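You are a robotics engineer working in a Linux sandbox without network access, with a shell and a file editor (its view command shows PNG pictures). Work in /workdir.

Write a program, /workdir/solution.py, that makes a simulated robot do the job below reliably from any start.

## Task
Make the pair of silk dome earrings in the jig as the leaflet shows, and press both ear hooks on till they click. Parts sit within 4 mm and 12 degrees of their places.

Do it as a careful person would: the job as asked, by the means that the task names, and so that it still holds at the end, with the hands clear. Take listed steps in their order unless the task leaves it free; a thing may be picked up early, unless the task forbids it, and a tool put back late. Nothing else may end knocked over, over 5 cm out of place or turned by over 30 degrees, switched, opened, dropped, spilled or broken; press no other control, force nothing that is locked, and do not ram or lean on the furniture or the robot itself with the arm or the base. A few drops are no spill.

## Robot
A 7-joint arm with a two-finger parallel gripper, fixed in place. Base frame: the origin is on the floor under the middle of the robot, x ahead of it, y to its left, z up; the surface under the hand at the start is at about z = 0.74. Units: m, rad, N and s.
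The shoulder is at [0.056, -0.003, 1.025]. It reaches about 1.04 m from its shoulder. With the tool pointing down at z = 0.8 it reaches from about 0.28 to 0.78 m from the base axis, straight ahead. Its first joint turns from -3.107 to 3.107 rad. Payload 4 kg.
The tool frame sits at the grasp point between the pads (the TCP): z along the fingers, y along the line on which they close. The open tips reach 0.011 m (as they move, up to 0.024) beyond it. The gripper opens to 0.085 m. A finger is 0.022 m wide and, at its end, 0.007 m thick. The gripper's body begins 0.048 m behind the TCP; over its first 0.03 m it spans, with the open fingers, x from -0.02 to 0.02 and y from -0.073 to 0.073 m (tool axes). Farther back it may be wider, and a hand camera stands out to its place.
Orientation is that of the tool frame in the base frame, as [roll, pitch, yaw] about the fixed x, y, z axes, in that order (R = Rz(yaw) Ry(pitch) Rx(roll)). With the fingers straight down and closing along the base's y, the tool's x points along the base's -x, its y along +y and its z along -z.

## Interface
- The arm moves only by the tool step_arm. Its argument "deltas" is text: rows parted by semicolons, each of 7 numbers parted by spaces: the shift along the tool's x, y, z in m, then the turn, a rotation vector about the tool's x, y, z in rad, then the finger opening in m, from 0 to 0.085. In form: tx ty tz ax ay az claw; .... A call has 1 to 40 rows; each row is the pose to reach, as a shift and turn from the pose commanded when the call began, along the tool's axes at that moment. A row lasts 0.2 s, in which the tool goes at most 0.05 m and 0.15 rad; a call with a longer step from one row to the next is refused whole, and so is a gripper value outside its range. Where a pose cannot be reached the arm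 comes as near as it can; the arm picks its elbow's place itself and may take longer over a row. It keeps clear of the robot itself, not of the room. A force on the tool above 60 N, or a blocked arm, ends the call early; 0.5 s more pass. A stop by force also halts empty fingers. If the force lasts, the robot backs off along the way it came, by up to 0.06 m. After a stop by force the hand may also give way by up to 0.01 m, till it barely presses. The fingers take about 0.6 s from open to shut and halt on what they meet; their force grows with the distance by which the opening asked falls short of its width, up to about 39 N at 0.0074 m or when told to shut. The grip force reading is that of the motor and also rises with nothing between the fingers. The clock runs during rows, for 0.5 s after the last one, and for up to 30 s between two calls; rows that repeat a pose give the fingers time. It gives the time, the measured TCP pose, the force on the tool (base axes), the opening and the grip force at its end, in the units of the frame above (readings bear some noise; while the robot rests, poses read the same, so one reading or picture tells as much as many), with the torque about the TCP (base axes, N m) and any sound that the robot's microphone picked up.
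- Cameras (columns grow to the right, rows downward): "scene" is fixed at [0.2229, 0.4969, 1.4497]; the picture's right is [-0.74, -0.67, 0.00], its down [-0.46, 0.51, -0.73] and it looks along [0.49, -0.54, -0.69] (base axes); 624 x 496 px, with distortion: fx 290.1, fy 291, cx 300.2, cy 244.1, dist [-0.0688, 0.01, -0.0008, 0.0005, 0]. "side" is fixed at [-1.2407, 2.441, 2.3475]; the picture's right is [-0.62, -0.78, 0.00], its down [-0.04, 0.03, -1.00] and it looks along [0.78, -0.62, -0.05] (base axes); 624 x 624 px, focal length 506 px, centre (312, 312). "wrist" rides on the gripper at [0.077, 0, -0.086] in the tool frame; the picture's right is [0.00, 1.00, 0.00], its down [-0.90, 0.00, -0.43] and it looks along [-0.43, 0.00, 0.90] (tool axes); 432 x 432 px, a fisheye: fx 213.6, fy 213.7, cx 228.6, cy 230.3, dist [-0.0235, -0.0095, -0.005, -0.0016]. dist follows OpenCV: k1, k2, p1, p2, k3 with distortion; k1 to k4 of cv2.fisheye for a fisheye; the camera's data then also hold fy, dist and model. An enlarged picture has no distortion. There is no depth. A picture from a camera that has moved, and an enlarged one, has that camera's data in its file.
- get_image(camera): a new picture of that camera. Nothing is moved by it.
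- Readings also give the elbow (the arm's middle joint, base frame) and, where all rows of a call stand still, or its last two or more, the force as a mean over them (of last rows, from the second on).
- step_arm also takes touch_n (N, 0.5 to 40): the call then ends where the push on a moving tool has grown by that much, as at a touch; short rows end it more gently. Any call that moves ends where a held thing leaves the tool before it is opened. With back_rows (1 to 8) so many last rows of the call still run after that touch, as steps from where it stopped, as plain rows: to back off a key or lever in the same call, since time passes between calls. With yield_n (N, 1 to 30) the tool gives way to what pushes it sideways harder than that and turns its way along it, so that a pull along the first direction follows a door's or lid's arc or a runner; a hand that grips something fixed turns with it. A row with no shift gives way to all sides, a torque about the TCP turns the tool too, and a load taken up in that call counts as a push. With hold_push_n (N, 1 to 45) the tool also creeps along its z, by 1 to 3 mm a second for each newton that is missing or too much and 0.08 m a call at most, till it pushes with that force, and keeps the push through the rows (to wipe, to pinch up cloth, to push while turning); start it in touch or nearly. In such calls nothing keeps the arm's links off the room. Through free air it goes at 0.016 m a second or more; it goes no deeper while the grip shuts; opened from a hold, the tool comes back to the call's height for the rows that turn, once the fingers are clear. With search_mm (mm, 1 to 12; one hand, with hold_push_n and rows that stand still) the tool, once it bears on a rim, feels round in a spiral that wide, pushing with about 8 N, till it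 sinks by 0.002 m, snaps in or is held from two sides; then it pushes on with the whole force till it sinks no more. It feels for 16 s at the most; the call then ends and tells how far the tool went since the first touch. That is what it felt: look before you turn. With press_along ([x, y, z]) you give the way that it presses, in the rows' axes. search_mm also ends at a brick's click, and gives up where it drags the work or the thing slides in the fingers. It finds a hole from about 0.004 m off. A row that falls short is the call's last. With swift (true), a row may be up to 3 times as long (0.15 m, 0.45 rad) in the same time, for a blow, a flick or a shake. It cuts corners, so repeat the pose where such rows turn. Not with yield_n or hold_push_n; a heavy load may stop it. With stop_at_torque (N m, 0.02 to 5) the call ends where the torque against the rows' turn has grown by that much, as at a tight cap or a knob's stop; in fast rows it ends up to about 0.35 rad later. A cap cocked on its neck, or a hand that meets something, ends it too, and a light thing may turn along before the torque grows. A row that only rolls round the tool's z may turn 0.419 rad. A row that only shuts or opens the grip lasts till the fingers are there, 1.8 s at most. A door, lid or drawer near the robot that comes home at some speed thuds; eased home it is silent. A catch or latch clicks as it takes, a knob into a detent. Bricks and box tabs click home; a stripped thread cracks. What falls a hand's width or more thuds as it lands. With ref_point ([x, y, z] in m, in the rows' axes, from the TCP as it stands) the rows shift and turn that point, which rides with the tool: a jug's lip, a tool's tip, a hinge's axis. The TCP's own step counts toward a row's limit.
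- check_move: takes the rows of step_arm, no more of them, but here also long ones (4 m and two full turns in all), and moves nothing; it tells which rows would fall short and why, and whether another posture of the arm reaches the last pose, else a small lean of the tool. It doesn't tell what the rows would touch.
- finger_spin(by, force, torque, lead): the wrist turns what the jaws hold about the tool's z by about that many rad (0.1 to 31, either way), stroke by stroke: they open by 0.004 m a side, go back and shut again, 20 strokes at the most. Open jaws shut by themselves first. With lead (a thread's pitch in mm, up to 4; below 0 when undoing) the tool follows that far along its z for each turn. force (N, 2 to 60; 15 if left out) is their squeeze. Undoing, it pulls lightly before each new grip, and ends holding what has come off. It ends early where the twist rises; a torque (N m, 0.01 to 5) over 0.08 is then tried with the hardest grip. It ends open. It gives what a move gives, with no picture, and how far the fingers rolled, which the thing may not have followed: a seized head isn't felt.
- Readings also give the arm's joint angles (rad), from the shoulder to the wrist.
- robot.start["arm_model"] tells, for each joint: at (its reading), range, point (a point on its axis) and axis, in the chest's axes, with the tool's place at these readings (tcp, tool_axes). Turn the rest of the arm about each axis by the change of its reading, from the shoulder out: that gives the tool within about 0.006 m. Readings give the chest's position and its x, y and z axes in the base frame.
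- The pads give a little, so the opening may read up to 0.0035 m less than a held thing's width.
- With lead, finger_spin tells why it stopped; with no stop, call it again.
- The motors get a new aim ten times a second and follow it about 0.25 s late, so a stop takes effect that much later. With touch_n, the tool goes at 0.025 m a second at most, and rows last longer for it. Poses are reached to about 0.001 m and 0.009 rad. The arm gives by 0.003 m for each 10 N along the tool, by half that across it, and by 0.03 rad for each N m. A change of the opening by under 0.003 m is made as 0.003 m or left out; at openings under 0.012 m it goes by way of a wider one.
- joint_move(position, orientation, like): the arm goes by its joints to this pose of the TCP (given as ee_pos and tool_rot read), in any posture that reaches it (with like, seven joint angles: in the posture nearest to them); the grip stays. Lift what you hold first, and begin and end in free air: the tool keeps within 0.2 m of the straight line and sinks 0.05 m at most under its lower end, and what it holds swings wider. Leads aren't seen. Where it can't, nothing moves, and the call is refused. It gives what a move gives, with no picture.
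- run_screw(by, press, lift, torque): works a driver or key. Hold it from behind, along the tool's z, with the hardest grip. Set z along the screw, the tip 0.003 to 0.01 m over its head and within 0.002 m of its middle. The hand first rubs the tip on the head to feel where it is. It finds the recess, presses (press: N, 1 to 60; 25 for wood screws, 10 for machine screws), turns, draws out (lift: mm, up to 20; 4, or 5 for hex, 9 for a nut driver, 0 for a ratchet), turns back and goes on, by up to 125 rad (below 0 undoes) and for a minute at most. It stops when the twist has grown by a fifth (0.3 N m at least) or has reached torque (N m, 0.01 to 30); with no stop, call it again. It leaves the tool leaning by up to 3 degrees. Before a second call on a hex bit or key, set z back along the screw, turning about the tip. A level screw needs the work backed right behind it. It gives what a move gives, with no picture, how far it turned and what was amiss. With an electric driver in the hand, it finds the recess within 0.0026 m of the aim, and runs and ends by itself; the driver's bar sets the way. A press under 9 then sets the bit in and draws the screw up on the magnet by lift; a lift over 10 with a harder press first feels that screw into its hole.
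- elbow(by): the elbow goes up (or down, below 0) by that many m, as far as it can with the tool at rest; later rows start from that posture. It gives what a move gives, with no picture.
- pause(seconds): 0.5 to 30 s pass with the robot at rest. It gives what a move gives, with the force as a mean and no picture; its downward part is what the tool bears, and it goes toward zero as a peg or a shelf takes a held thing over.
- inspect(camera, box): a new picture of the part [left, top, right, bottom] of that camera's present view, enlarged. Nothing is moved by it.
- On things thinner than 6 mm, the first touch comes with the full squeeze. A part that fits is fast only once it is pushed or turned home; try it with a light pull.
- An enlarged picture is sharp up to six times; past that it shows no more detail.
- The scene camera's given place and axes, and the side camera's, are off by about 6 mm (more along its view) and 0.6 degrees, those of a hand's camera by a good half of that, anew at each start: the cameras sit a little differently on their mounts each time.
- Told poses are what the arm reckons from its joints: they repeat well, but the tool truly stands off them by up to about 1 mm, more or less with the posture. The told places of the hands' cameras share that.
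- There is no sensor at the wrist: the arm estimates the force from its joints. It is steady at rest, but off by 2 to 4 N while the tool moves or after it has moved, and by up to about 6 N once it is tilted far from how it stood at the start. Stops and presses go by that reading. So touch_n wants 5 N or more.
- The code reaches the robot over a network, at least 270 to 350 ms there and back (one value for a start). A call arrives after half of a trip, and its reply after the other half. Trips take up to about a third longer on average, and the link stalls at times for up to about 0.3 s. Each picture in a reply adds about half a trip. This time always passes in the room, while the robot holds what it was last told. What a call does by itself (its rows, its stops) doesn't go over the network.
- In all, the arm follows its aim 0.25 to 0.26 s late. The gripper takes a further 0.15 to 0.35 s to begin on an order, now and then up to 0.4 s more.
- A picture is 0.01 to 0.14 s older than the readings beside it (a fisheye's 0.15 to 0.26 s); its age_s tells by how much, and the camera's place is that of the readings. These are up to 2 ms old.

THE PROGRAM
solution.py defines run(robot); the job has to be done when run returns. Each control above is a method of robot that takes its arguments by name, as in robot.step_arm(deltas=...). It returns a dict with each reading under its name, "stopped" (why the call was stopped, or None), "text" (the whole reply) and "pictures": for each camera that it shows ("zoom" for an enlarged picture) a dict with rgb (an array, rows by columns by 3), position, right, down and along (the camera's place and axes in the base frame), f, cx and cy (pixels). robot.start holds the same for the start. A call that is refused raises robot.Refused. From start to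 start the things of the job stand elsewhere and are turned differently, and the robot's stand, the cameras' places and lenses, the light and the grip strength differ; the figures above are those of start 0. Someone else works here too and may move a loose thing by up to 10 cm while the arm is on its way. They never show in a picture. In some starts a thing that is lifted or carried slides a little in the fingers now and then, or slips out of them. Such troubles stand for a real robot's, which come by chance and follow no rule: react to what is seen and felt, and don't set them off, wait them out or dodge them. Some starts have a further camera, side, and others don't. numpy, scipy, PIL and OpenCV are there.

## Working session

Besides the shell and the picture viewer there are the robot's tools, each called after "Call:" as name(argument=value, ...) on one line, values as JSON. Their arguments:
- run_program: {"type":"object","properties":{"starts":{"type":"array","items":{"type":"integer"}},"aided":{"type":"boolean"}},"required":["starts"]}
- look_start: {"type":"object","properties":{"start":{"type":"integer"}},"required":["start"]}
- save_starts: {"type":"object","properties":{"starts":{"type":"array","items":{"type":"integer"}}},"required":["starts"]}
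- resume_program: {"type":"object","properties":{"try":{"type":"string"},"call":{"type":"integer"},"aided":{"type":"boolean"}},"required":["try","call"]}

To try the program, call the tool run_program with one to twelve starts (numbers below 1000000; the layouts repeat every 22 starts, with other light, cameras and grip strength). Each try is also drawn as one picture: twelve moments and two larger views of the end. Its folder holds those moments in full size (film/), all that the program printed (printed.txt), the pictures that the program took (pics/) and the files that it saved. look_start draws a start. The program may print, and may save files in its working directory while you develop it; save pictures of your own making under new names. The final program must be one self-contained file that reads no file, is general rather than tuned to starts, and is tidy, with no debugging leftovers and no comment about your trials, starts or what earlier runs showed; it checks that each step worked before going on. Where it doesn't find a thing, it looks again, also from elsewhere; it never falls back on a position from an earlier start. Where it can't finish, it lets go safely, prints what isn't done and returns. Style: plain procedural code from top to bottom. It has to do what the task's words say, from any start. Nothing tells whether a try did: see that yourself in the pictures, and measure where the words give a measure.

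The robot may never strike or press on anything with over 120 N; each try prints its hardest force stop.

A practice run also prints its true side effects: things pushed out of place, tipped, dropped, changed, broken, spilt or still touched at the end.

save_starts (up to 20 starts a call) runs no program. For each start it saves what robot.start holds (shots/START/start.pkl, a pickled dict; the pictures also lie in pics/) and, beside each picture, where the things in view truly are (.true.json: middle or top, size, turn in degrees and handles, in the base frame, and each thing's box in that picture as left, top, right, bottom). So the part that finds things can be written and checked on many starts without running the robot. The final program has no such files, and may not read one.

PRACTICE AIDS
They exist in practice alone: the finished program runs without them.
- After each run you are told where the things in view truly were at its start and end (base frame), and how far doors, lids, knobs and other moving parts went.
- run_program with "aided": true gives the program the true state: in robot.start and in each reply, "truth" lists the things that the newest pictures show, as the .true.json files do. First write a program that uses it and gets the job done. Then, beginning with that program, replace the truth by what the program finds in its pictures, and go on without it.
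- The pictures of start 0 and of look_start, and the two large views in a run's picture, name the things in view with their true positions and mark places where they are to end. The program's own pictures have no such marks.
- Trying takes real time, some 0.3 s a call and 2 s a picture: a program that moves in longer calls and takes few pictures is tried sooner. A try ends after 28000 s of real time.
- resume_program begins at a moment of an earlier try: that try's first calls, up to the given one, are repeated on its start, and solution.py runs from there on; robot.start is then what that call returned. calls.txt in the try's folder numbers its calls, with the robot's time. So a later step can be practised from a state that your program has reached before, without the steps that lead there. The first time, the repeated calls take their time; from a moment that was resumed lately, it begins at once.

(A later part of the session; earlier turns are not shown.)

Call:
run_program(starts=[1000,1001,1002,1003,1004,1005,1006,1007,1008,1009,1010,1011], aided=false)

```text
start 1000: the program ran to its end; ended at 862 s after 447 calls; force stops 0; side effects: none; picture: runs/036_start1000/film.png
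truly, at the start (base frame, m): earring jig middle [0.719, -0.293, 0.76], turned -2.0 degrees; pearl drop pin middle [0.55, 0.11, 0.783], turned -90.0 degrees; silk dome middle [0.7, -0.181, 0.761], turned 167.0 degrees; silk bead middle [0.685, 0.029, 0.758], turned 32.0 degrees; pearl drop pin middle [0.55, -0.16, 0.783], turned -90.0 degrees; silk dome middle [0.665, -0.096, 0.761], turned -76.0 degrees; silk bead middle [0.739, -0.035, 0.758], turned 103.0 degrees; ear hook middle [0.672, -0.049, 0.757], turned -111.0 degrees; ear hook middle [0.733, -0.099, 0.757], turned -78.0 degrees; earring board middle [0.635, -0.025, 0.749], turned -90.0 degrees
truly, at the end (base frame, m): earring jig middle [0.416, -0.104, 0.751], turned 90.0 degrees; silk dome middle [0.415, -0.065, 0.775], turned 103.0 degrees; stone spacer middle [0.415, -0.065, 0.789], turned 49.0 degrees; silk bead middle [0.416, -0.145, 0.8], turned 36.0 degrees; silk dome middle [0.415, -0.145, 0.775], turned -141.0 degrees; silk bead middle [0.416, -0.065, 0.8], turned 119.0 degrees; ear hook middle [0.415, -0.146, 0.822], turned -89.0 degrees; ear hook middle [0.416, -0.066, 0.822], turned -90.0 degrees; earring board middle [0.635, -0.025, 0.749], turned -90.0 degrees

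start 1001: the program ran to its end; ended at 877 s after 461 calls; force stops 0; side effects: none; picture: runs/036_start1001/film.png
truly, at the start (base frame, m): earring jig middle [0.533, 0.077, 0.762], turned -176.0 degrees; pearl drop pin middle [0.55, 0.16, 0.783], turned -90.0 degrees; silk dome middle [0.674, 0.127, 0.761], turned -109.0 degrees; silk dome middle [0.748, -0.047, 0.761], turned -28.0 degrees; stone spacer middle [0.606, 0.156, 0.756], turned 107.0 degrees; silk bead middle [0.774, 0.058, 0.748], turned 95.0 degrees; earring board middle [0.635, 0.025, 0.749], turned -90.0 degrees
truly, at the end (base frame, m): earring jig middle [0.417, 0.085, 0.751], turned -90.0 degrees; silk dome middle [0.416, 0.045, 0.775], turned -111.0 degrees; stone spacer middle [0.416, 0.125, 0.789], turned 134.0 degrees; silk bead middle [0.416, 0.046, 0.8], turned 178.0 degrees; silk dome middle [0.416, 0.125, 0.775], turned -19.0 degrees; stone spacer middle [0.416, 0.045, 0.789], turned 42.0 degrees; silk bead middle [0.417, 0.125, 0.8], turned -176.0 degrees; ear hook middle [0.416, 0.044, 0.822], turned -90.0 degrees; ear hook middle [0.416, 0.124, 0.822], turned -90.0 degrees; earring board middle [0.635, 0.025, 0.749], turned -90.0 degrees

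start 1002: the program ran to its end; ended at 812 s after 437 calls; force stops 0; side effects: none; picture: runs/036_start1002/film.png
truly, at the start (base frame, m): earring jig middle [0.617, -0.277, 0.762], turned 14.0 degrees; pearl drop pin middle [0.6, 0.11, 0.783], turned -90.0 degrees; silk dome middle [0.693, 0.066, 0.761], turned 99.0 degrees; stone spacer middle [0.689, -0.044, 0.755], turned 17.0 degrees; silk bead middle [0.751, -0.106, 0.758], turned -156.0 degrees; pearl drop pin middle [0.6, -0.16, 0.783], turned -90.0 degrees; silk dome middle [0.767, -0.026, 0.761], turned -14.0 degrees; stone spacer middle [0.765, 0.102, 0.755], turned -76.0 degrees; silk bead middle [0.703, -0.101, 0.758], turned 80.0 degrees; ear hook middle [0.809, 0.141, 0.75], turned -37.0 degrees; ear hook middle [0.667, -0.076, 0.757], turned -153.0 degrees; earring board middle [0.685, -0.025, 0.749], turned -90.0 degrees
truly, at the end (base frame, m): earring jig middle [0.466, -0.105, 0.751], turned 90.0 degrees; silk dome middle [0.465, -0.145, 0.775], turned 87.0 degrees; silk bead middle [0.466, -0.066, 0.8], turned -120.0 degrees; silk dome middle [0.465, -0.065, 0.775], turned -22.0 degrees; stone spacer middle [0.466, -0.066, 0.789], turned -100.0 degrees; silk bead middle [0.466, -0.145, 0.8], turned 72.0 degrees; ear hook middle [0.465, -0.066, 0.822], turned -90.0 degrees; ear hook middle [0.466, -0.146, 0.822], turned -90.0 degrees; earring board middle [0.685, -0.025, 0.749], turned -90.0 degrees

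start 1003: the program ran to its end; ended at 777 s after 401 calls; force stops 0; side effects: none; picture: runs/036_start1003/film.png
truly, at the start (base frame, m): earring jig middle [0.544, 0.113, 0.762], turned 105.0 degrees; pearl drop pin middle [0.5, 0.21, 0.783], turned -90.0 degrees; silk dome middle [0.566, -0.097, 0.761], turned -70.0 degrees; stone spacer middle [0.658, 0.29, 0.755], turned -89.0 degrees; silk bead middle [0.732, 0.219, 0.747], turned 21.0 degrees; pearl drop pin middle [0.5, -0.06, 0.783], turned -90.0 degrees; silk dome middle [0.667, 0.138, 0.761], turned 133.0 degrees; stone spacer middle [0.665, 0.071, 0.755], turned 131.0 degrees; silk bead middle [0.618, -0.015, 0.758], turned -158.0 degrees; ear hook middle [0.62, 0.083, 0.757], turned 151.0 degrees; earring board middle [0.585, 0.075, 0.749], turned -90.0 degrees
truly, at the end (base frame, m): earring jig middle [0.544, 0.113, 0.762], turned 105.0 degrees; silk dome middle [0.554, 0.075, 0.786], turned -73.0 degrees; stone spacer middle [0.554, 0.075, 0.8], turned -86.0 degrees; silk bead middle [0.533, 0.152, 0.811], turned 4.0 degrees; silk dome middle [0.533, 0.152, 0.786], turned -179.0 degrees; stone spacer middle [0.533, 0.152, 0.8], turned 126.0 degrees; silk bead middle [0.554, 0.074, 0.811], turned -163.0 degrees; ear hook middle [0.555, 0.073, 0.833], turned -76.0 degrees; ear hook middle [0.533, 0.151, 0.833], turned -73.0 degrees; earring board middle [0.585, 0.075, 0.749], turned -90.0 degrees; earring leaflet middle [0.863, 0.064, 0.873], turned -91.0 degrees

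start 1004: the program ran to its end; ended at 968 s after 531 calls; force stops 0; side effects: none; picture: runs/036_start1004/film.png
truly, at the start (base frame, m): earring jig middle [0.545, -0.002, 0.762], turned 100.0 degrees; pearl drop pin middle [0.55, 0.16, 0.783], turned -90.0 degrees; silk dome middle [0.701, 0.151, 0.761], turned -38.0 degrees; silk bead middle [0.653, 0.079, 0.758], turned 75.0 degrees; pearl drop pin middle [0.55, -0.11, 0.783], turned -90.0 degrees; silk dome middle [0.741, 0.0, 0.761], turned 121.0 degrees; silk bead middle [0.643, 0.0, 0.758], turned -27.0 degrees; ear hook middle [0.639, -0.052, 0.757], turned -93.0 degrees; earring board middle [0.635, 0.025, 0.749], turned -90.0 degrees; earring leaflet middle [0.91, 0.077, 0.873], turned -89.0 degrees
truly, at the end (base frame, m): earring jig middle [0.545, -0.002, 0.762], turned 100.0 degrees; silk dome middle [0.552, -0.041, 0.786], turned -47.0 degrees; silk bead middle [0.538, 0.037, 0.811], turned 74.0 degrees; silk dome middle [0.538, 0.037, 0.786], turned 112.0 degrees; stone spacer middle [0.538, 0.038, 0.8], turned -41.0 degrees; ear hook middle [0.539, 0.036, 0.833], turned -80.0 degrees; ear hook middle [0.552, -0.043, 0.833], turned -81.0 degrees; earring board middle [0.635, 0.025, 0.749], turned -90.0 degrees

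start 1005: the program ran to its end; ended at 945 s after 509 calls; force stops 0; side effects: none; picture: runs/036_start1005/film.png
truly, at the start (base frame, m): earring jig middle [0.586, 0.018, 0.762], turned -155.0 degrees; pearl drop pin middle [0.6, 0.11, 0.783], turned -90.0 degrees; silk dome middle [0.722, 0.18, 0.761], turned -150.0 degrees; pearl drop pin middle [0.6, -0.16, 0.783], turned -90.0 degrees; silk dome middle [0.719, 0.109, 0.761], turned 129.0 degrees; earring board middle [0.685, -0.025, 0.749], turned -90.0 degrees
truly, at the end (base frame, m): earring jig middle [0.466, 0.015, 0.751], turned -90.0 degrees; silk dome middle [0.466, 0.055, 0.775], turned -146.0 degrees; stone spacer middle [0.466, 0.056, 0.789], turned -50.0 degrees; silk bead middle [0.466, -0.024, 0.8], turned 104.0 degrees; silk dome middle [0.466, -0.025, 0.775], turned 127.0 degrees; stone spacer middle [0.466, -0.024, 0.789], turned 148.0 degrees; silk bead middle [0.466, 0.056, 0.8], turned 79.0 degrees; ear hook middle [0.466, 0.054, 0.822], turned -89.0 degrees; ear hook middle [0.466, -0.026, 0.822], turned -88.0 degrees; earring board middle [0.685, -0.025, 0.749], turned -90.0 degrees

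start 1006: the program ran to its end; ended at 804 s after 432 calls; force stops 0; side effects: none; picture: runs/036_start1006/film.png
truly, at the start (base frame, m): earring jig middle [0.589, -0.062, 0.762], turned -157.0 degrees; pearl drop pin middle [0.6, 0.06, 0.783], turned -90.0 degrees; silk dome middle [0.739, -0.015, 0.761], turned 157.0 degrees; pearl drop pin middle [0.6, -0.21, 0.783], turned -90.0 degrees; silk dome middle [0.756, -0.078, 0.761], turned -41.0 degrees; silk bead middle [0.754, -0.284, 0.758], turned 28.0 degrees; ear hook middle [0.753, -0.147, 0.757], turned 76.0 degrees; ear hook middle [0.737, -0.223, 0.757], turned -62.0 degrees; earring board middle [0.685, -0.075, 0.749], turned -90.0 degrees
truly, at the end (base frame, m): earring jig middle [0.466, -0.071, 0.751], turned -90.0 degrees; silk dome middle [0.466, -0.112, 0.775], turned 144.0 degrees; silk bead middle [0.466, -0.032, 0.8], turned -50.0 degrees; silk dome middle [0.466, -0.031, 0.775], turned -81.0 degrees; stone spacer middle [0.466, -0.032, 0.789], turned 90.0 degrees; silk bead middle [0.465, -0.111, 0.8], turned 18.0 degrees; ear hook middle [0.466, -0.033, 0.822], turned -90.0 degrees; ear hook middle [0.466, -0.113, 0.822], turned -91.0 degrees; earring board middle [0.685, -0.075, 0.749], turned -90.0 degrees

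start 1007: the program ran to its end; ended at 830 s after 442 calls; force stops 0; side effects: none; picture: runs/036_start1007/film.png
truly, at the start (base frame, m): earring jig middle [0.514, 0.01, 0.762], turned 163.0 degrees; pearl drop pin middle [0.55, 0.11, 0.783], turned -90.0 degrees; silk dome middle [0.745, -0.032, 0.761], turned -47.0 degrees; silk bead middle [0.71, 0.123, 0.758], turned -1.0 degrees; pearl drop pin middle [0.55, -0.16, 0.783], turned -90.0 degrees; silk dome middle [0.669, -0.189, 0.761], turned 56.0 degrees; silk bead middle [0.743, -0.109, 0.758], turned -119.0 degrees; ear hook middle [0.728, 0.177, 0.757], turned -150.0 degrees; earring board middle [0.635, -0.025, 0.749], turned -90.0 degrees
truly, at the end (base frame, m): earring jig middle [0.436, 0.018, 0.751], turned 102.0 degrees; silk dome middle [0.428, 0.057, 0.775], turned -48.0 degrees; stone spacer middle [0.444, -0.022, 0.789], turned 20.0 degrees; silk bead middle [0.444, -0.022, 0.8], turned -19.0 degrees; silk dome middle [0.444, -0.022, 0.775], turned 53.0 degrees; stone spacer middle [0.428, 0.057, 0.789], turned -74.0 degrees; silk bead middle [0.428, 0.057, 0.8], turned -111.0 degrees; ear hook middle [0.444, -0.023, 0.822], turned -80.0 degrees; ear hook middle [0.428, 0.056, 0.822], turned -78.0 degrees; earring board middle [0.635, -0.025, 0.749], turned -90.0 degrees

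start 1008: the program ran to its end; ended at 940 s after 489 calls; force stops 0; side effects: none; picture: runs/036_start1008/film.png
truly, at the start (base frame, m): earring jig middle [0.545, 0.067, 0.762], turned 10.0 degrees; pearl drop pin middle [0.55, 0.21, 0.783], turned -90.0 degrees; silk dome middle [0.713, 0.16, 0.761], turned 127.0 degrees; silk bead middle [0.749, 0.267, 0.758], turned 126.0 degrees; silk dome middle [0.693, 0.065, 0.761], turned 96.0 degrees; ear hook middle [0.613, 0.194, 0.759], turned -78.0 degrees; earring board middle [0.635, 0.075, 0.749], turned -90.0 degrees
truly, at the end (base frame, m): earring jig middle [0.416, 0.057, 0.751], turned 89.0 degrees; silk dome middle [0.416, 0.097, 0.775], turned 150.0 degrees; silk bead middle [0.416, 0.097, 0.8], turned 81.0 degrees; silk dome middle [0.415, 0.017, 0.775], turned 80.0 degrees; stone spacer middle [0.416, 0.097, 0.789], turned -111.0 degrees; ear hook middle [0.416, 0.096, 0.822], turned -92.0 degrees; ear hook middle [0.415, 0.016, 0.822], turned -91.0 degrees; earring board middle [0.635, 0.075, 0.749], turned -90.0 degrees

start 1009: the program ran to its end; ended at 812 s after 455 calls; force stops 0; side effects: none; picture: runs/036_start1009/film.png
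truly, at the start (base frame, m): earring jig middle [0.532, -0.017, 0.762], turned 101.0 degrees; pearl drop pin middle [0.5, 0.11, 0.783], turned -90.0 degrees; silk dome middle [0.585, 0.11, 0.761], turned -120.0 degrees; silk bead middle [0.69, 0.137, 0.758], turned 24.0 degrees; silk dome middle [0.556, -0.21, 0.761], turned 19.0 degrees; ear hook middle [0.719, 0.174, 0.754], turned -102.0 degrees
truly, at the end (base frame, m): earring jig middle [0.532, -0.017, 0.762], turned 101.0 degrees; silk dome middle [0.524, 0.022, 0.786], turned -127.0 degrees; stone spacer middle [0.524, 0.023, 0.8], turned 120.0 degrees; silk dome middle [0.539, -0.056, 0.786], turned 1.0 degrees; silk bead middle [0.525, 0.023, 0.811], turned -18.0 degrees; ear hook middle [0.525, 0.021, 0.833], turned -78.0 degrees; ear hook middle [0.539, -0.057, 0.833], turned -79.0 degrees; earring board middle [0.585, -0.025, 0.749], turned -90.0 degrees; earring leaflet middle [0.85, -0.054, 0.873], turned -85.0 degrees

start 1010: the program ran to its end; ended at 819 s after 431 calls; force stops 0; side effects: none; picture: runs/036_start1010/film.png
truly, at the start (base frame, m): earring jig middle [0.526, -0.108, 0.762], turned 28.0 degrees; pearl drop pin middle [0.55, 0.06, 0.783], turned -90.0 degrees; silk dome middle [0.702, -0.068, 0.761], turned 130.0 degrees; silk bead middle [0.702, 0.009, 0.758], turned 102.0 degrees; pearl drop pin middle [0.55, -0.21, 0.783], turned -90.0 degrees; silk dome middle [0.735, -0.137, 0.761], turned 119.0 degrees; ear hook middle [0.653, 0.019, 0.757], turned -163.0 degrees; ear hook middle [0.621, 0.002, 0.757], turned -9.0 degrees; earring board middle [0.635, -0.075, 0.749], turned -90.0 degrees
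truly, at the end (base frame, m): earring jig middle [0.416, -0.094, 0.751], turned 90.0 degrees; silk dome middle [0.416, -0.134, 0.775], turned 106.0 degrees; stone spacer middle [0.415, -0.054, 0.789], turned 43.0 degrees; silk bead middle [0.416, -0.134, 0.8], turned 96.0 degrees; silk dome middle [0.416, -0.054, 0.775], turned 128.0 degrees; stone spacer middle [0.415, -0.134, 0.789], turned 96.0 degrees; silk bead middle [0.415, -0.054, 0.8], turned -101.0 degrees; ear hook middle [0.415, -0.055, 0.822], turned -90.0 degrees; ear hook middle [0.416, -0.135, 0.822], turned -90.0 degrees; earring board middle [0.635, -0.075, 0.749], turned -90.0 degrees

start 1011: the program ran to its end; ended at 765 s after 417 calls; force stops 0; side effects: none; picture: runs/036_start1011/film.png
truly, at the start (base frame, m): earring jig middle [0.545, -0.075, 0.762], turned -90.0 degrees; pearl drop pin middle [0.5, 0.06, 0.783], turned -90.0 degrees; silk dome middle [0.658, 0.05, 0.761], turned 135.0 degrees; stone spacer middle [0.565, 0.051, 0.755], turned 157.0 degrees; silk bead middle [0.69, -0.054, 0.758], turned -4.0 degrees; pearl drop pin middle [0.5, -0.21, 0.783], turned -90.0 degrees; silk dome middle [0.664, -0.288, 0.761], turned 82.0 degrees; silk bead middle [0.645, -0.203, 0.758], turned -139.0 degrees; ear hook middle [0.694, -0.002, 0.757], turned 90.0 degrees; earring board middle [0.585, -0.075, 0.749], turned -90.0 degrees
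truly, at the end (base frame, m): earring jig middle [0.545, -0.075, 0.762], turned -90.0 degrees; silk dome middle [0.545, -0.115, 0.786], turned 133.0 degrees; silk bead middle [0.546, -0.035, 0.811], turned 36.0 degrees; silk dome middle [0.545, -0.035, 0.786], turned 92.0 degrees; stone spacer middle [0.544, -0.035, 0.8], turned 117.0 degrees; silk bead middle [0.545, -0.115, 0.811], turned -117.0 degrees; ear hook middle [0.545, -0.036, 0.833], turned -90.0 degrees; ear hook middle [0.545, -0.116, 0.833], turned -92.0 degrees; earring board middle [0.585, -0.075, 0.749], turned -90.0 degrees; earring leaflet middle [0.838, -0.07, 0.873], turned -89.0 degrees
```

View /workdir/runs/036_start1000/film.png

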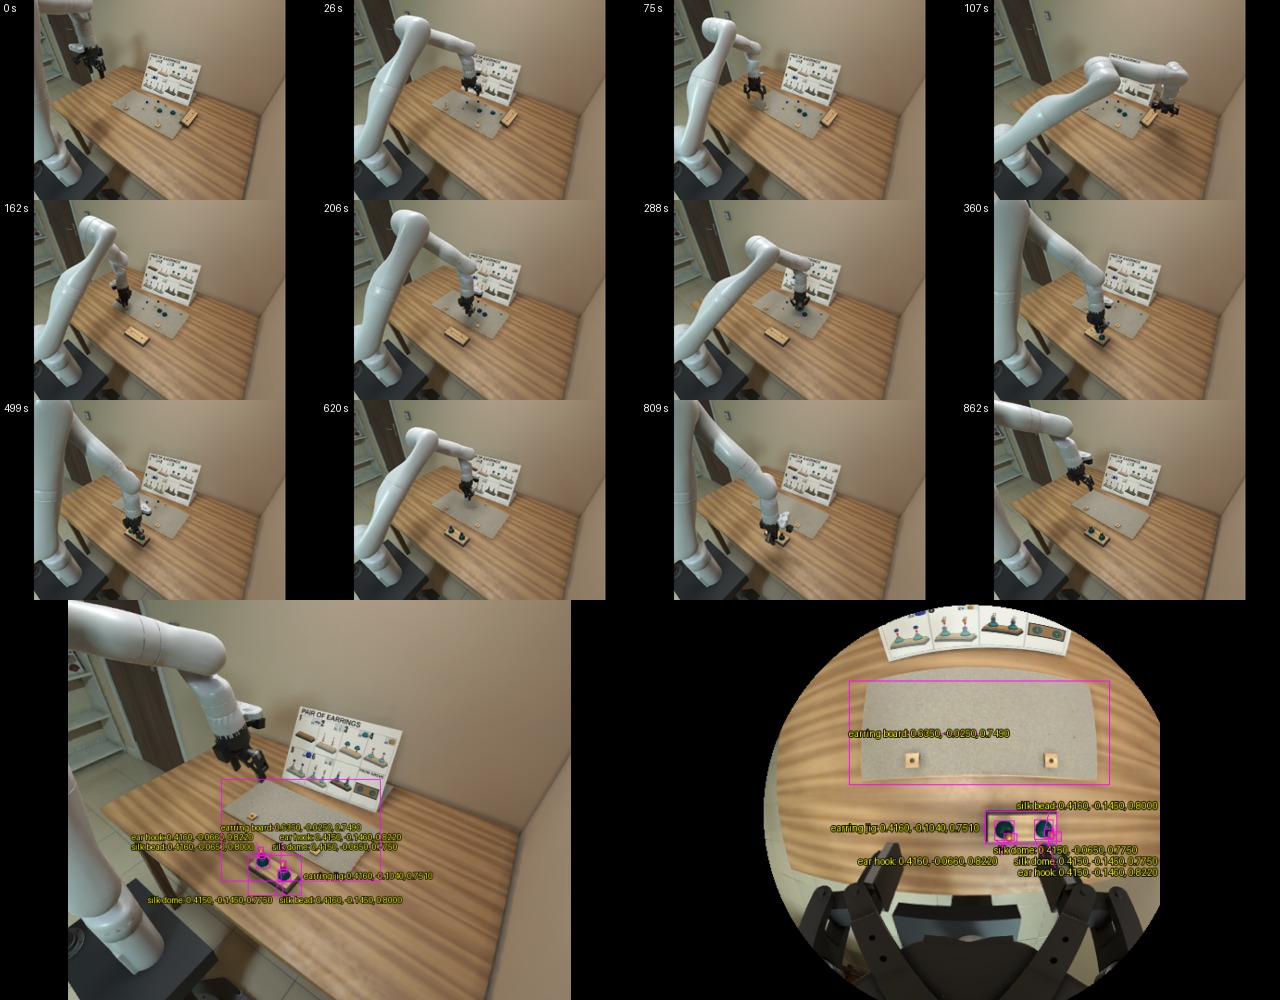

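```bash
cd /workdir; for d in runs/036_*; do echo "== $d"; cat $d/printed.txt; done
```

```text
== runs/036_start1000
== runs/036_start1001
== runs/036_start1002
== runs/036_start1003
== runs/036_start1004
== runs/036_start1005
== runs/036_start1006
== runs/036_start1007
== runs/036_start1008
== runs/036_start1009
== runs/036_start1010
== runs/036_start1011
```

```bash
cd /workdir; cp solution.py dev/final_036.py; sed -n 480,960p solution.py
```

```text
    position, axes = np.array(picture["position"]), camera_axes(picture)
    S.R = axes @ S.mount_R.T
    S.sightings.append(np.c_[np.eye(3), S.R, position - S.reading])
    rows = np.vstack(S.sightings)
    S.reading_error, S.mount_p = np.linalg.lstsq(rows[:, :6], rows[:, 6], rcond=None)[0].reshape(2, 3)
    S.p = position - S.R @ S.mount_p
    return SimpleNamespace(lens=picture, rgb=picture["rgb"].astype(np.float32), position=position, axes=axes, maps={})


def wide_view():
    if S.width < 0.08:
        set_fingers(0.085)
    return as_view(S.robot.get_image(camera="wrist")["pictures"]["wrist"])


def close_view(target, radius):
    """An enlarged picture of what lies within `radius` of a point."""
    here = SimpleNamespace(lens=S.lens, position=S.p + S.R @ S.mount_p, axes=S.R @ S.mount_R)
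    half = np.clip(1.05 * S.lens["f"] * radius / np.linalg.norm(target - camera_pose(here)[0]), 36, 130)
    size = np.array(S.lens["rgb"].shape[1::-1])
    centre = np.clip(project(here, target)[0], half, size - half)
    box = [int(v) for v in np.r_[centre - half, centre + half]]
    return as_view(S.robot.inspect(camera="wrist", box=box)["pictures"]["zoom"])


def viewpoints(target, R, distance, slant):
    """Two free tool positions from which the target is seen past the fingers, or None."""
    spheres, solids, found = moving_spheres(), obstacles(), []
    for side in (slant, -slant):
        sight = R @ unit([-0.9 * slant, side, 1])
        for d in np.arange(distance, distance + 0.11, 0.012):
            p = target - d * sight - R @ S.mount_p
            if reachable(p, R) and clearance(p, R, spheres, solids) > 0.016:
                found.append(p)
                break
        else:
            return None
    return sorted(found, key=lambda p: np.linalg.norm(p - S.p))


def effort(p, R):
    """How much the hand has to turn to get to a pose."""
    return abs(wrist_swing(S.p, S.R, p, R)) + angle_between(S.R[:, 2], R[:, 2])


def handy_orientations(target, side):
    """Orientations to look from, the nearest to an upright hand at a heading first."""
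    options = [(abs(offset) + 5 * tilt, hand(side + offset, tilt))
               for offset in np.radians(np.arange(-180, 180, 30)) for tilt in (0, 0.3, 0.55)]
    return [R for cost, R in sorted(options, key=lambda o: o[0] + 0.6 * abs(joints_for(target, o[1])[6]))]


def stereo_views(target, radius, distance=0.17, slant=0.4, orientations=None, aside=0.0):
    """Two enlarged pictures of a point from different sides; `aside` turns the hand from its present heading."""
    for R in orientations or handy_orientations(target, lean_and_side(S.R)[1] + aside):
        places = viewpoints(target, R, distance, slant)
        if places:
            views = []
            for p in places:
                travel(p, R, rest=3)
                views.append(close_view(target, radius))
            return views
    raise Setback("there is no place to look from")


# ---------------------------------------------------------------- colours and outlines

ANY_WAY = np.diag([0.02, 0.02, 0.02, 1, 1, 1])


def tints(rgb):
    """Red over green and green over blue, on a log scale, and both zero on the board's grey mat."""
    level = np.log(rgb + 8)
    return level[..., 0] - level[..., 1] - S.cast[0], level[..., 1] - level[..., 2] - S.cast[1]


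def colour_maps(rgb):
    """For each colour of the job, a map that goes from 0 outside to 1 inside."""
    smooth = cv2.GaussianBlur(rgb, (0, 0), 0.8)
    red, green = tints(smooth)
    bright = smooth > np.maximum(0.95 * smooth.max(axis=(0, 1)), 190)
    red = np.where(bright[..., 0], np.maximum(red, 0.1), red)
    shaded = np.log((smooth[..., 1] + 1.5) / (smooth[..., 0] + 1.5)) * (smooth[..., 1] < 10)
    maps = {"gold": np.minimum((green - red) / 0.5, (red + 0.35) / 0.2),
            "teal": np.minimum(np.maximum(-red, shaded) / 0.7, (green + 0.55) / 0.2),
            "blue": -green / 0.7,
            "brown": red / 0.2}
    maps = {name: np.clip(values, 0, 1).astype(np.float32) for name, values in maps.items()}
    maps["light"] = np.log(smooth[..., 0] + 8) / 0.5
    maps["dark"] = -maps["light"]
    # A burnt-out patch that is bordered by gold is a glint on gold.
    glints, count = ndimage.label(bright[..., 1])
    borders = (cv2.dilate(glints.astype(np.float32), disc(3)).astype(int) * (glints == 0)).ravel()
    beside = cv2.dilate(maps["gold"], disc(11)).ravel() > 0.5
    share = np.bincount(borders, beside, count + 1) / (np.bincount(borders, None, count + 1) + 4)
    share[0] = 0
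    maps["gold"][cv2.dilate(share[glints], disc(3)) > 0.4] = 1
    return maps


def colour_map(view, colour):
    maps = view.maps
    if not maps:
        maps.update(colour_maps(view.rgb))
    if colour == "studded" and colour not in maps:  # gold, with the gaps that stones leave in it closed
        maps[colour] = cv2.morphologyEx(np.uint8(255 * maps["gold"]), cv2.MORPH_CLOSE, disc(61)) / np.float32(255)
    if colour == "wire" and colour not in maps:  # gold, or a thin streak of light
        streaks = cv2.morphologyEx(np.log(cv2.GaussianBlur(view.rgb, (0, 0), 0.8) + 40), cv2.MORPH_TOPHAT, disc(11))
        maps[colour] = np.maximum(maps["gold"], np.clip((streaks[..., 1:].max(axis=2) - 0.15) / 0.2, 0, 1))
    return maps[colour]


def sample(image, pixels):
    pixels = pixels.astype(np.float32)
    return cv2.remap(image, pixels[..., 0], pixels[..., 1], cv2.INTER_LINEAR)


def disc(diameter):
    return cv2.getStructuringElement(cv2.MORPH_ELLIPSE, (int(diameter) // 2 * 2 + 1,) * 2)


def outline(view, pieces, part):
    """Points (in the part's frame) on the outline of convex pieces, and the outward normals in the picture."""
    hulls, points, normals, owner = [], [], [], []
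    for index, piece in enumerate(pieces):
        pixels = project(view, placed(piece, part))
        loop = cv2.convexHull(pixels.astype(np.float32), returnPoints=False)[:, 0]
        loop = np.r_[loop, loop[0]]
        sides = np.diff(pixels[loop], axis=0)
        along = np.r_[0, np.cumsum(np.linalg.norm(sides, axis=1))]
        at = np.arange(0.5, along[-1], max(4.0, along[-1] / 120))
        tangents = sides[np.searchsorted(along, at) - 1]
        points.append(np.column_stack([np.interp(at, along, piece[loop, k]) for k in range(3)]))
        normals.append(tangents[:, ::-1] * [1, -1] / np.linalg.norm(tangents, axis=1)[:, None])
        owner.append(np.full(len(at), index))
        hulls.append(pixels[loop].astype(np.float32))
    points, normals, owner = np.vstack(points), np.vstack(normals), np.concatenate(owner)
    free = [all(cv2.pointPolygonTest(hull, tuple(pixel), True) < -1 for k, hull in enumerate(hulls) if k != own)
            for pixel, own in zip(project(view, placed(points, part)), owner)]
    return points[free], normals[free]


def centre_line(view, wire, part):
    """The points of a wire and its normals in the picture."""
    tangents = np.gradient(project(view, placed(wire, part)), axis=0)
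    return wire, tangents[:, ::-1] * [1, -1] / np.maximum(np.linalg.norm(tangents, axis=1), 1e-6)[:, None]


def seek(view, image, points, normals, part, reach, thin):
    """Looks along each normal for the nearest edge, or for the middle of a thin line."""
    pixels = project(view, placed(points, part))
    seen = np.all((pixels > 3) & (pixels < np.array(image.shape[::-1]) - 4), axis=1)
    points, normals, pixels = points[seen], normals[seen], pixels[seen]
    if not seen.any():
        return SimpleNamespace(view=view, points=points, normals=normals, pixels=pixels, shift=np.zeros(0), count=0)
    scale = pixels_per_metre(view, part.c)
    offsets = np.arange(-int(reach * scale) - 2, int(reach * scale) + 3, 1.0)

    def at(more):
        return sample(image, pixels[:, None] + (offsets + more)[:, None] * normals[:, None])

    flank = 1.2 * MM * scale
    response = (at(-1) + at(0) + at(1)) / 3 - np.maximum(at(-flank), at(flank)) if thin else at(-1.5) - at(1.5)
    weighted = np.tanh(response) * np.exp(-(offsets / offsets[-1]) ** 2)
    best = np.argmax(weighted[:, 1:-1], axis=1) + 1
    before, peak, after = (response[np.arange(len(best)), best + k] for k in (-1, 0, 1))
    shift = offsets[best] + np.clip((after - before) / np.maximum(2 * (2 * peak - before - after), 1e-3), -1, 1)
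    ok = peak > 0.2
    masked = thin & (np.maximum(at(-flank), at(flank))[:, len(offsets) // 2] > 0.6)
    return SimpleNamespace(view=view, points=points[ok], normals=normals[ok], count=np.sum(ok | ~masked),
                           shift=shift[ok] / scale, pixels=(pixels + shift[:, None] * normals)[ok])


def edges(views, shape, part, reach):
    """What the pictures show near the outline of a shape at the part's pose."""
    found = []
    for view in views:
        if part.kind == "dome" and (camera_pose(view)[0] - part.c) @ part.R[:, 2] < 0:
            found.append(seek(view, colour_map(view, "teal"), *outline(view, [shape.rim], part), part, reach, False))
            continue
        for colour, pieces in shape.outlines:
            found.append(seek(view, colour_map(view, colour), *outline(view, pieces, part), part, reach, False))
        if shape.wire is not None:
            image = colour_map(view, "wire" if part.kind == "hook" else "gold")
            found.append(seek(view, image, *centre_line(view, shape.wire, part), part, reach, True))
    return found


def misses(found, part, error=None):
    """Distances, in pixels, between found edges and the outline at a pose."""
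    return np.concatenate([np.sum((project(e.view, placed(e.points, part), error) - e.pixels) * e.normals, axis=1)
                           for e in found])


def fit(views, part, shape=None, reach=3 * MM, ways=ANY_WAY):
    """Fits a part's pose to pictures. Each row of `ways` is a shift and turn by which it may well be off.

    The result's `match` is the share of its outline that the pictures confirm.
    """
    shape = shape or KINDS[part.kind]
    amounts, ways = np.zeros(len(ways)), np.array(ways)
    for width in (reach, reach, max(reach / 2, MM), 1.2 * MM, 0.8 * MM):
        found = edges(views, shape, moved(part, amounts @ ways, shape.middle), width)
        if sum(len(e.points) for e in found) < 10:
            break
        soft = max(1.0, 0.25 * width * pixels_per_metre(views[0], part.c))

        def residuals(x):
            off = misses(found, moved(part, x @ ways, shape.middle)) / soft
            return np.r_[soft * np.sign(off) * np.sqrt(np.log1p(off ** 2)), 3 * x]

        amounts = least_squares(residuals, amounts, x_scale=0.1, max_nfev=8).x
    result = moved(part, amounts @ ways, shape.middle)
    found = edges(views, shape, result, 0.8 * MM)
    result.match = sum(np.exp(-(e.shift / (0.5 * MM)) ** 2).sum() for e in found) / max(sum(e.count for e in found), 1)
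    return result


def silhouette(view, part, grow):
    """The pixels that a part covers, with a border."""
    shape, mask = KINDS[part.kind], np.zeros(view.rgb.shape[:2], np.uint8)
    for piece in shape.outlines[0][1]:
        cv2.fillConvexPoly(mask, cv2.convexHull(project(view, placed(piece, part)).round().astype(np.int32)), 1)
    if shape.wire is not None:
        cv2.polylines(mask, [project(view, placed(shape.wire, part)).round().astype(np.int32)], False, 1, 3)
    return cv2.dilate(mask, disc(2 * grow * pixels_per_metre(view, part.c))) > 0


def explained(views, part):
    """The share of its colour, close round a part, that the part accounts for."""
    shares = []
    for view in views:
        colour = colour_map(view, KINDS[part.kind].colour)
        own, around = (colour[silhouette(view, part, grow * MM)].sum() for grow in (0.6, 3))
        shares.append(own / (around + 1))
    return np.mean(shares)


def filled(views, part):
    """The share of a part's silhouette that has its colour."""
    return np.mean([colour_map(view, KINDS[part.kind].colour)[silhouette(view, part, 0)].sum()
                    / (silhouette(view, part, 0).sum() + 1) for view in views])


def crossing(rays):
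    """The point nearest to several lines of sight."""
    flats = [np.eye(3) - np.outer(d, d) for _, d in rays]
    return np.linalg.solve(sum(flats), sum(F @ origin for F, (origin, _) in zip(flats, rays)))


def core(view, colour, near):
    """The middle pixel of the thickest patch of a colour near a point, or None."""
    scale = pixels_per_metre(view, near)
    mask = cv2.morphologyEx(np.uint8(colour_map(view, colour) > 0.5), cv2.MORPH_CLOSE, disc(2.5 * MM * scale))
    depth = cv2.distanceTransform(np.uint8(ndimage.binary_fill_holes(mask)), cv2.DIST_L2, 5) / scale
    peaks = np.argwhere((depth == ndimage.maximum_filter(depth, int(14 * MM * scale))) & (depth > 2.2 * MM))[:, ::-1]
    gaps = np.linalg.norm(peaks - project(view, near), axis=1)
    if not len(peaks) or gaps.min() > 0.05 * scale:
        return None
    column, row = peaks[np.argmin(gaps)]
    patches = ndimage.label(depth > 0.8 * depth[row, column])[0]
    return np.argwhere(patches == patches[row, column]).mean(axis=0)[::-1]


def wire_guesses(views, kind, middle):
    """Orientations of a pin or a hook at which its thin piece falls on something thin and gold."""
    marks = HOOK_WIRE if kind == "hook" else on_axis(*range(34, 64, 3))
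    headings = np.linspace(0, 2 * np.pi, 36, endpoint=False)
    axes = [about_z(a) @ about_y(lean) for lean in np.radians(np.arange(0, 121, 8)) for a in headings]
    options = np.array([R @ about_z(a) for R in axes for a in headings[::2 if kind == "hook" else 36]])
    points = (middle + (marks - KINDS[kind].middle * UP) @ options.transpose(0, 2, 1)).reshape(-1, 3)
    score = 0
    for view in views:
        scale = pixels_per_metre(view, middle)
        thin = cv2.morphologyEx(colour_map(view, "wire"), cv2.MORPH_TOPHAT, disc(5 * MM * scale))
        thin = cv2.GaussianBlur(cv2.dilate(thin, disc(1.5 * MM * scale)), (0, 0), MM * scale)
        score = score + sample(thin, project(view, points).reshape(len(options), -1, 2)).mean(axis=1)
    lying, standing = np.abs(options[:, 2, 2]) < 0.15, options[:, 2, 2] > 0.999
    return options[np.r_[np.argsort(-score)[[0, 3, 12]], np.argmax(score * lying), np.argmax(score * standing)]]


def fit_kind(views, kind, middle):
    """The best pose of a kind of part whose thickest piece is at a point."""
    def best(orientations, ways):
        tries = [fit(views, pose(kind, middle - KINDS[kind].middle * R[:, 2], R), ways=ways) for R in orientations]
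        return max(tries, key=lambda part: part.match - 0.08 * (kind == "hook" and 0.2 < part.R[2, 2] < 0.95))

    if kind in ("pin", "hook"):
        return best(wire_guesses(views, kind, middle), ANY_WAY)
    headings = np.radians([0, 45, 90, 135])
    if kind == "dome":
        upright = best([np.eye(3)] + [about_z(2 * a) @ about_y(0.6) for a in headings], ANY_WAY)
        fallen = [fit(views, pose(kind, middle, about_z(2 * a) @ about_y(lean)), reach=5 * MM)
                  for a in headings for lean in (2.1, 2.6)]
        return max([upright] + fallen, key=lambda part: part.match - 0.1 * (part is not upright))
    # A round part most likely stands or lies flat; a leaning pose has to fit clearly better.
    standing = best([np.eye(3)], ANY_WAY[:3])
    lying = best([about_z(a) @ about_y(np.pi / 2) for a in headings], ANY_WAY[[0, 1, 2, 5]])
    flat = standing if standing.match > lying.match - 0.02 else lying
    leaning = best([flat.R] + [about_z(2 * a) @ about_y(0.7) for a in headings], ANY_WAY)
    return leaning if leaning.match > flat.match + 0.1 else flat


def recognise(views, colour, near):
    """The part of a colour that two pictures show near a point, or None."""
    cores = [core(view, colour, near) for view in views]
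    if any(pixel is None for pixel in cores):
        return None
    middle = crossing([ray(view, pixel) for view, pixel in zip(views, cores)])
    tries = [fit_kind(views, kind, middle) for kind in ORDER if KINDS[kind].colour == colour]
    used_up = ORDER[:min(len(station.parts) for station in S.stations)]
    return max(tries, key=lambda part: part.match * explained(views, part) ** 2
               - 0.04 * min(abs(height_above_ground(part)) / MM, 4) - 0.2 * (part.kind in used_up))


def solve_mount(pairs, pins):
    """Finds the error of the camera's mount from pairs of pictures of one pin; returns the misfit left."""
    shape = KINDS["pin"]
    pin = pose("pin", np.mean([own.c for own in pins], axis=0), pins[0].R)
    pins = [pose("pin", own.c, turn(shortest_turn(pin.R[:, 2], own.R[:, 2])) @ pin.R) for own in pins]
    for _ in range(3):
        found = [e for views, own in zip(pairs, pins) for e in edges(views, shape, own, 1.5 * MM)]

        def residuals(x):
            spin = x[3:6] @ pin.R[:, 2]
            return np.r_[misses(found, moved(pin, x[:6], 0), x[6:]), spin, x[6:9] / 0.002, x[9:] / 0.003]

        scales = ([MM] * 3 + [0.01] * 3) * 2
        x = least_squares(residuals, np.r_[np.zeros(6), S.mount_error], loss="soft_l1", x_scale=scales).x
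        pin, S.mount_error = moved(pin, x[:6], 0), x[6:]
        pins = [pin] * len(pairs)
    return max(np.linalg.norm(placed(0.04 * UP, fit(views, pin)) - placed(0.04 * UP, pin)) for views in pairs)


# ---------------------------------------------------------------- what is on the table

def ground():
    """The table and the board."""
    board = np.r_[S.board.c[:2], S.table_z]
    return [solid([0.7, 0, S.table_z - 0.1], [1, 1, 0.1]),
            solid(board, np.r_[BOARD_HALF + MM, BOARD_THICKNESS], S.board.R)]


def over_board(points, margin=0.0):
    return np.all(np.abs((points - S.board.c) @ S.board.R)[..., :2] < BOARD_HALF - margin, axis=-1)


def height_above_ground(part):
    return clearance(part.c, part.R, KINDS[part.kind].spheres, ground())


def middle_of(thing):
    return placed(KINDS[thing.kind].middle * UP, thing) if thing.kind else thing.c


def colour_of(thing):
    return KINDS[thing.kind].colour if thing.kind else thing.colour


def bulk(thing):
    """The solids that stand for a thing; one that is only known by its colour gets a generous column."""
    if thing.kind is None:
        radius, height = {"gold": (0.012, 0.045), "teal": (0.022, 0.0), "blue": (0.012, 0.0)}[thing.colour]
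        return [solid(thing.c, [0, 0, height], radius=radius)]
    if thing.kind == "jig":
        return [solid(middle_of(thing), JIG_HALF, thing.R)]
    return [solid(sphere[:3], radius=sphere[3] + 0.5 * MM) for sphere in placed_spheres(thing)]


def assembled():
    return [part for station in S.stations for part in station.parts]


def obstacles(but=None):
    solids = ground() + S.stands + S.clutter + S.bumps
    if S.leaflet is not None:
        face = S.leaflet.R @ about_y(LEAFLET_LEAN)
        solids.append(solid(S.leaflet.c + face @ [0.05, 0, 0.15], [0.05, S.leaflet.half, 0.15], face, 0.004))
    for thing in S.loose + assembled() + [S.jig]:
        if thing is not None and thing is not but:
            solids += bulk(thing)
    for station in S.stations:
        if station.doubt:  # it is not known what stands there
            solids.append(solid(placed(HOLES[station.hole] + 0.035 * UP, S.jig), [0, 0, 0.035], radius=0.016))
    return np.array(solids)


def clutter_round(views, part):
    """Solids for what both pictures show close to a part: other parts, and the little pegs on the mat."""
    middle = middle_of(part)
    level = S.table_z + 3 * MM + BOARD_THICKNESS * over_board(middle)
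    steps = np.arange(-0.036, 0.036, 0.5 * MM)
    points = np.stack(np.meshgrid(middle[0] + steps, middle[1] + steps, [level], indexing="ij"), axis=-1)[:, :, 0]
    tall, low, hidden = [], [], []
    for view in views:
        pixels = project(view, points.reshape(-1, 3)).reshape(points.shape[:2] + (2,))
        colours = np.max([colour_map(view, colour) for colour in ("gold", "teal", "blue")], axis=0)
        own = silhouette(view, part, (3 if part.kind == "dome" else 1.5) * MM)
        hidden.append(sample(np.float32(own), pixels) > 0.5)
        tall.append((sample(colours, pixels) > 0.8) & ~hidden[-1])
        low.append((sample(colour_map(view, "brown"), pixels) > 0.75) & over_board(points, 0.008) & ~hidden[-1])
    solids = []
    for seen, height, least in ((tall, 0.014, 60), (low, 2.5 * MM, 6)):
        labels, count = ndimage.label(np.all(np.logical_or(seen, hidden), axis=0) & np.any(seen, axis=0))
        for patch in (points[labels == k] for k in range(1, count + 1)):
            if len(patch) >= least:
                centre, size, angle = cv2.minAreaRect(patch[:, :2].astype(np.float32))
                half = np.r_[np.divide(size, 2), height]
                solids.append(solid(np.r_[centre, level], half, about_z(np.radians(angle))))
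    return solids


def plan_view(view, z, cell):
    """A wide view redrawn as seen from straight above: the points of a level, their pixels, and which are seen."""
    xs, ys = np.arange(0.28, 1.0, cell), np.arange(-0.6, 0.6, cell)
    points = np.stack(np.meshgrid(xs, ys, [z], indexing="ij"), axis=-1)[:, :, 0]
    position, axes = camera_pose(view)
    sight = points - position
    from_hand = sight @ view.axes @ S.mount_R.T
    seen = (sight @ axes[:, 2] > 0.52 * np.linalg.norm(sight, axis=2)) & (from_hand[..., 0] > -0.63 * from_hand[..., 2])
    pixels = np.full(points.shape[:2] + (2,), -9.0)
    pixels[seen] = project(view, points[seen])
    return points, pixels, seen & np.all((pixels > 1) & (pixels < np.array(view.rgb.shape[1::-1]) - 2), axis=2)


def best_place(marks, points, cell, size, degrees, pattern):
    """Where, and at which turn, a mirror-symmetric pattern of weights gathers most of the marks in a plan view."""
    steps = cell * np.arange(-int(size / cell), int(size / cell) + 1)
    offsets, places = np.stack(np.meshgrid(steps, steps, indexing="ij"), axis=-1), []
    for angle in np.radians(degrees):
        score = cv2.filter2D(np.float32(marks), -1, pattern(np.abs(offsets @ about_z(angle)[:2, :2])))
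        places.append(SimpleNamespace(c=points.reshape(-1, 3)[score.argmax()], R=about_z(angle), match=score.max()))
    return max(places, key=lambda place: place.match)


def plan_warmth(view, z, cell):
    """A plan view's points, which are seen, and their red over blue: wood is warm, the mat and the leaflet are not."""
    points, pixels, seen = plan_view(view, z, cell)
    rgb = sample(view.rgb, pixels)
    warmth = sum(tints(cv2.GaussianBlur(rgb, (0, 0), 1)))
    return points, seen & (rgb[..., 0] > 0.45 * np.median(rgb[seen, 0])), warmth - np.median(warmth[seen])


def find_board(view):
    """Looks for the rim of the board's mat in a wide view, and takes the mat as the measure of grey."""
    def rim(local):
        edge = np.max(local - BOARD_HALF + 3 * MM, axis=2)
        weights = np.clip(-edge / cell, -1, 1) * (np.abs(edge) < 0.012)
        return (weights - weights.sum() * np.abs(weights) / np.abs(weights).sum()) / np.abs(weights).sum()

    board = SimpleNamespace(R=np.eye(3))
    for cell, degrees in ((3 * MM, np.arange(-30, 31)), (1.2 * MM, np.arange(-1, 1.1, 0.2))):
        points, seen, warmth = plan_warmth(view, S.table_z + BOARD_THICKNESS, cell)
        degrees = degrees + np.degrees(heading(board.R[:, 0]))
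        board = best_place(np.clip(-warmth, -0.3, 0.5) * seen, points, cell, 0.3, degrees, rim)
    if board.match < 0.05:
        return False
    S.board = SimpleNamespace(c=board.c - BOARD_THICKNESS * UP, R=board.R)
    mat = points[seen & over_board(points, 0.01)][::50]
    S.cast = S.cast + np.median(tints(sample(view.rgb, project(view, mat)[None])), axis=(1, 2))
    return True


def grey_patches(view):
    """The points of each large patch of the table's level that is not wood: the mat, the leaflet, the floor."""
    cell = 2 * MM
    points, seen, warmth = plan_warmth(view, S.table_z, cell)
    levels = np.clip(128 + 300 * warmth, 0, 255).astype(np.uint8)
    grey = seen & (levels < cv2.threshold(levels[seen], 0, 255, cv2.THRESH_OTSU)[0])
    labels, count = ndimage.label(ndimage.binary_opening(grey, disc(0.01 / cell)))
    return [points[labels == k] for k in range(1, count + 1) if np.sum(labels == k) * cell ** 2 > 0.002]


def find_leaflet(views):
    """Fits a line to the foot of the leaflet, which stands behind the board."""
    feet = []
    for view in views:
        for patch in grey_patches(view):
            behind = patch[((patch - S.board.c) @ S.board.R)[:, 0] > BOARD_HALF[0] + 0.012]
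            if len(behind) > 0.8 * len(patch):
                feet += [behind[behind[:, 1] == y][0] for y in np.unique(behind[:, 1])]
```

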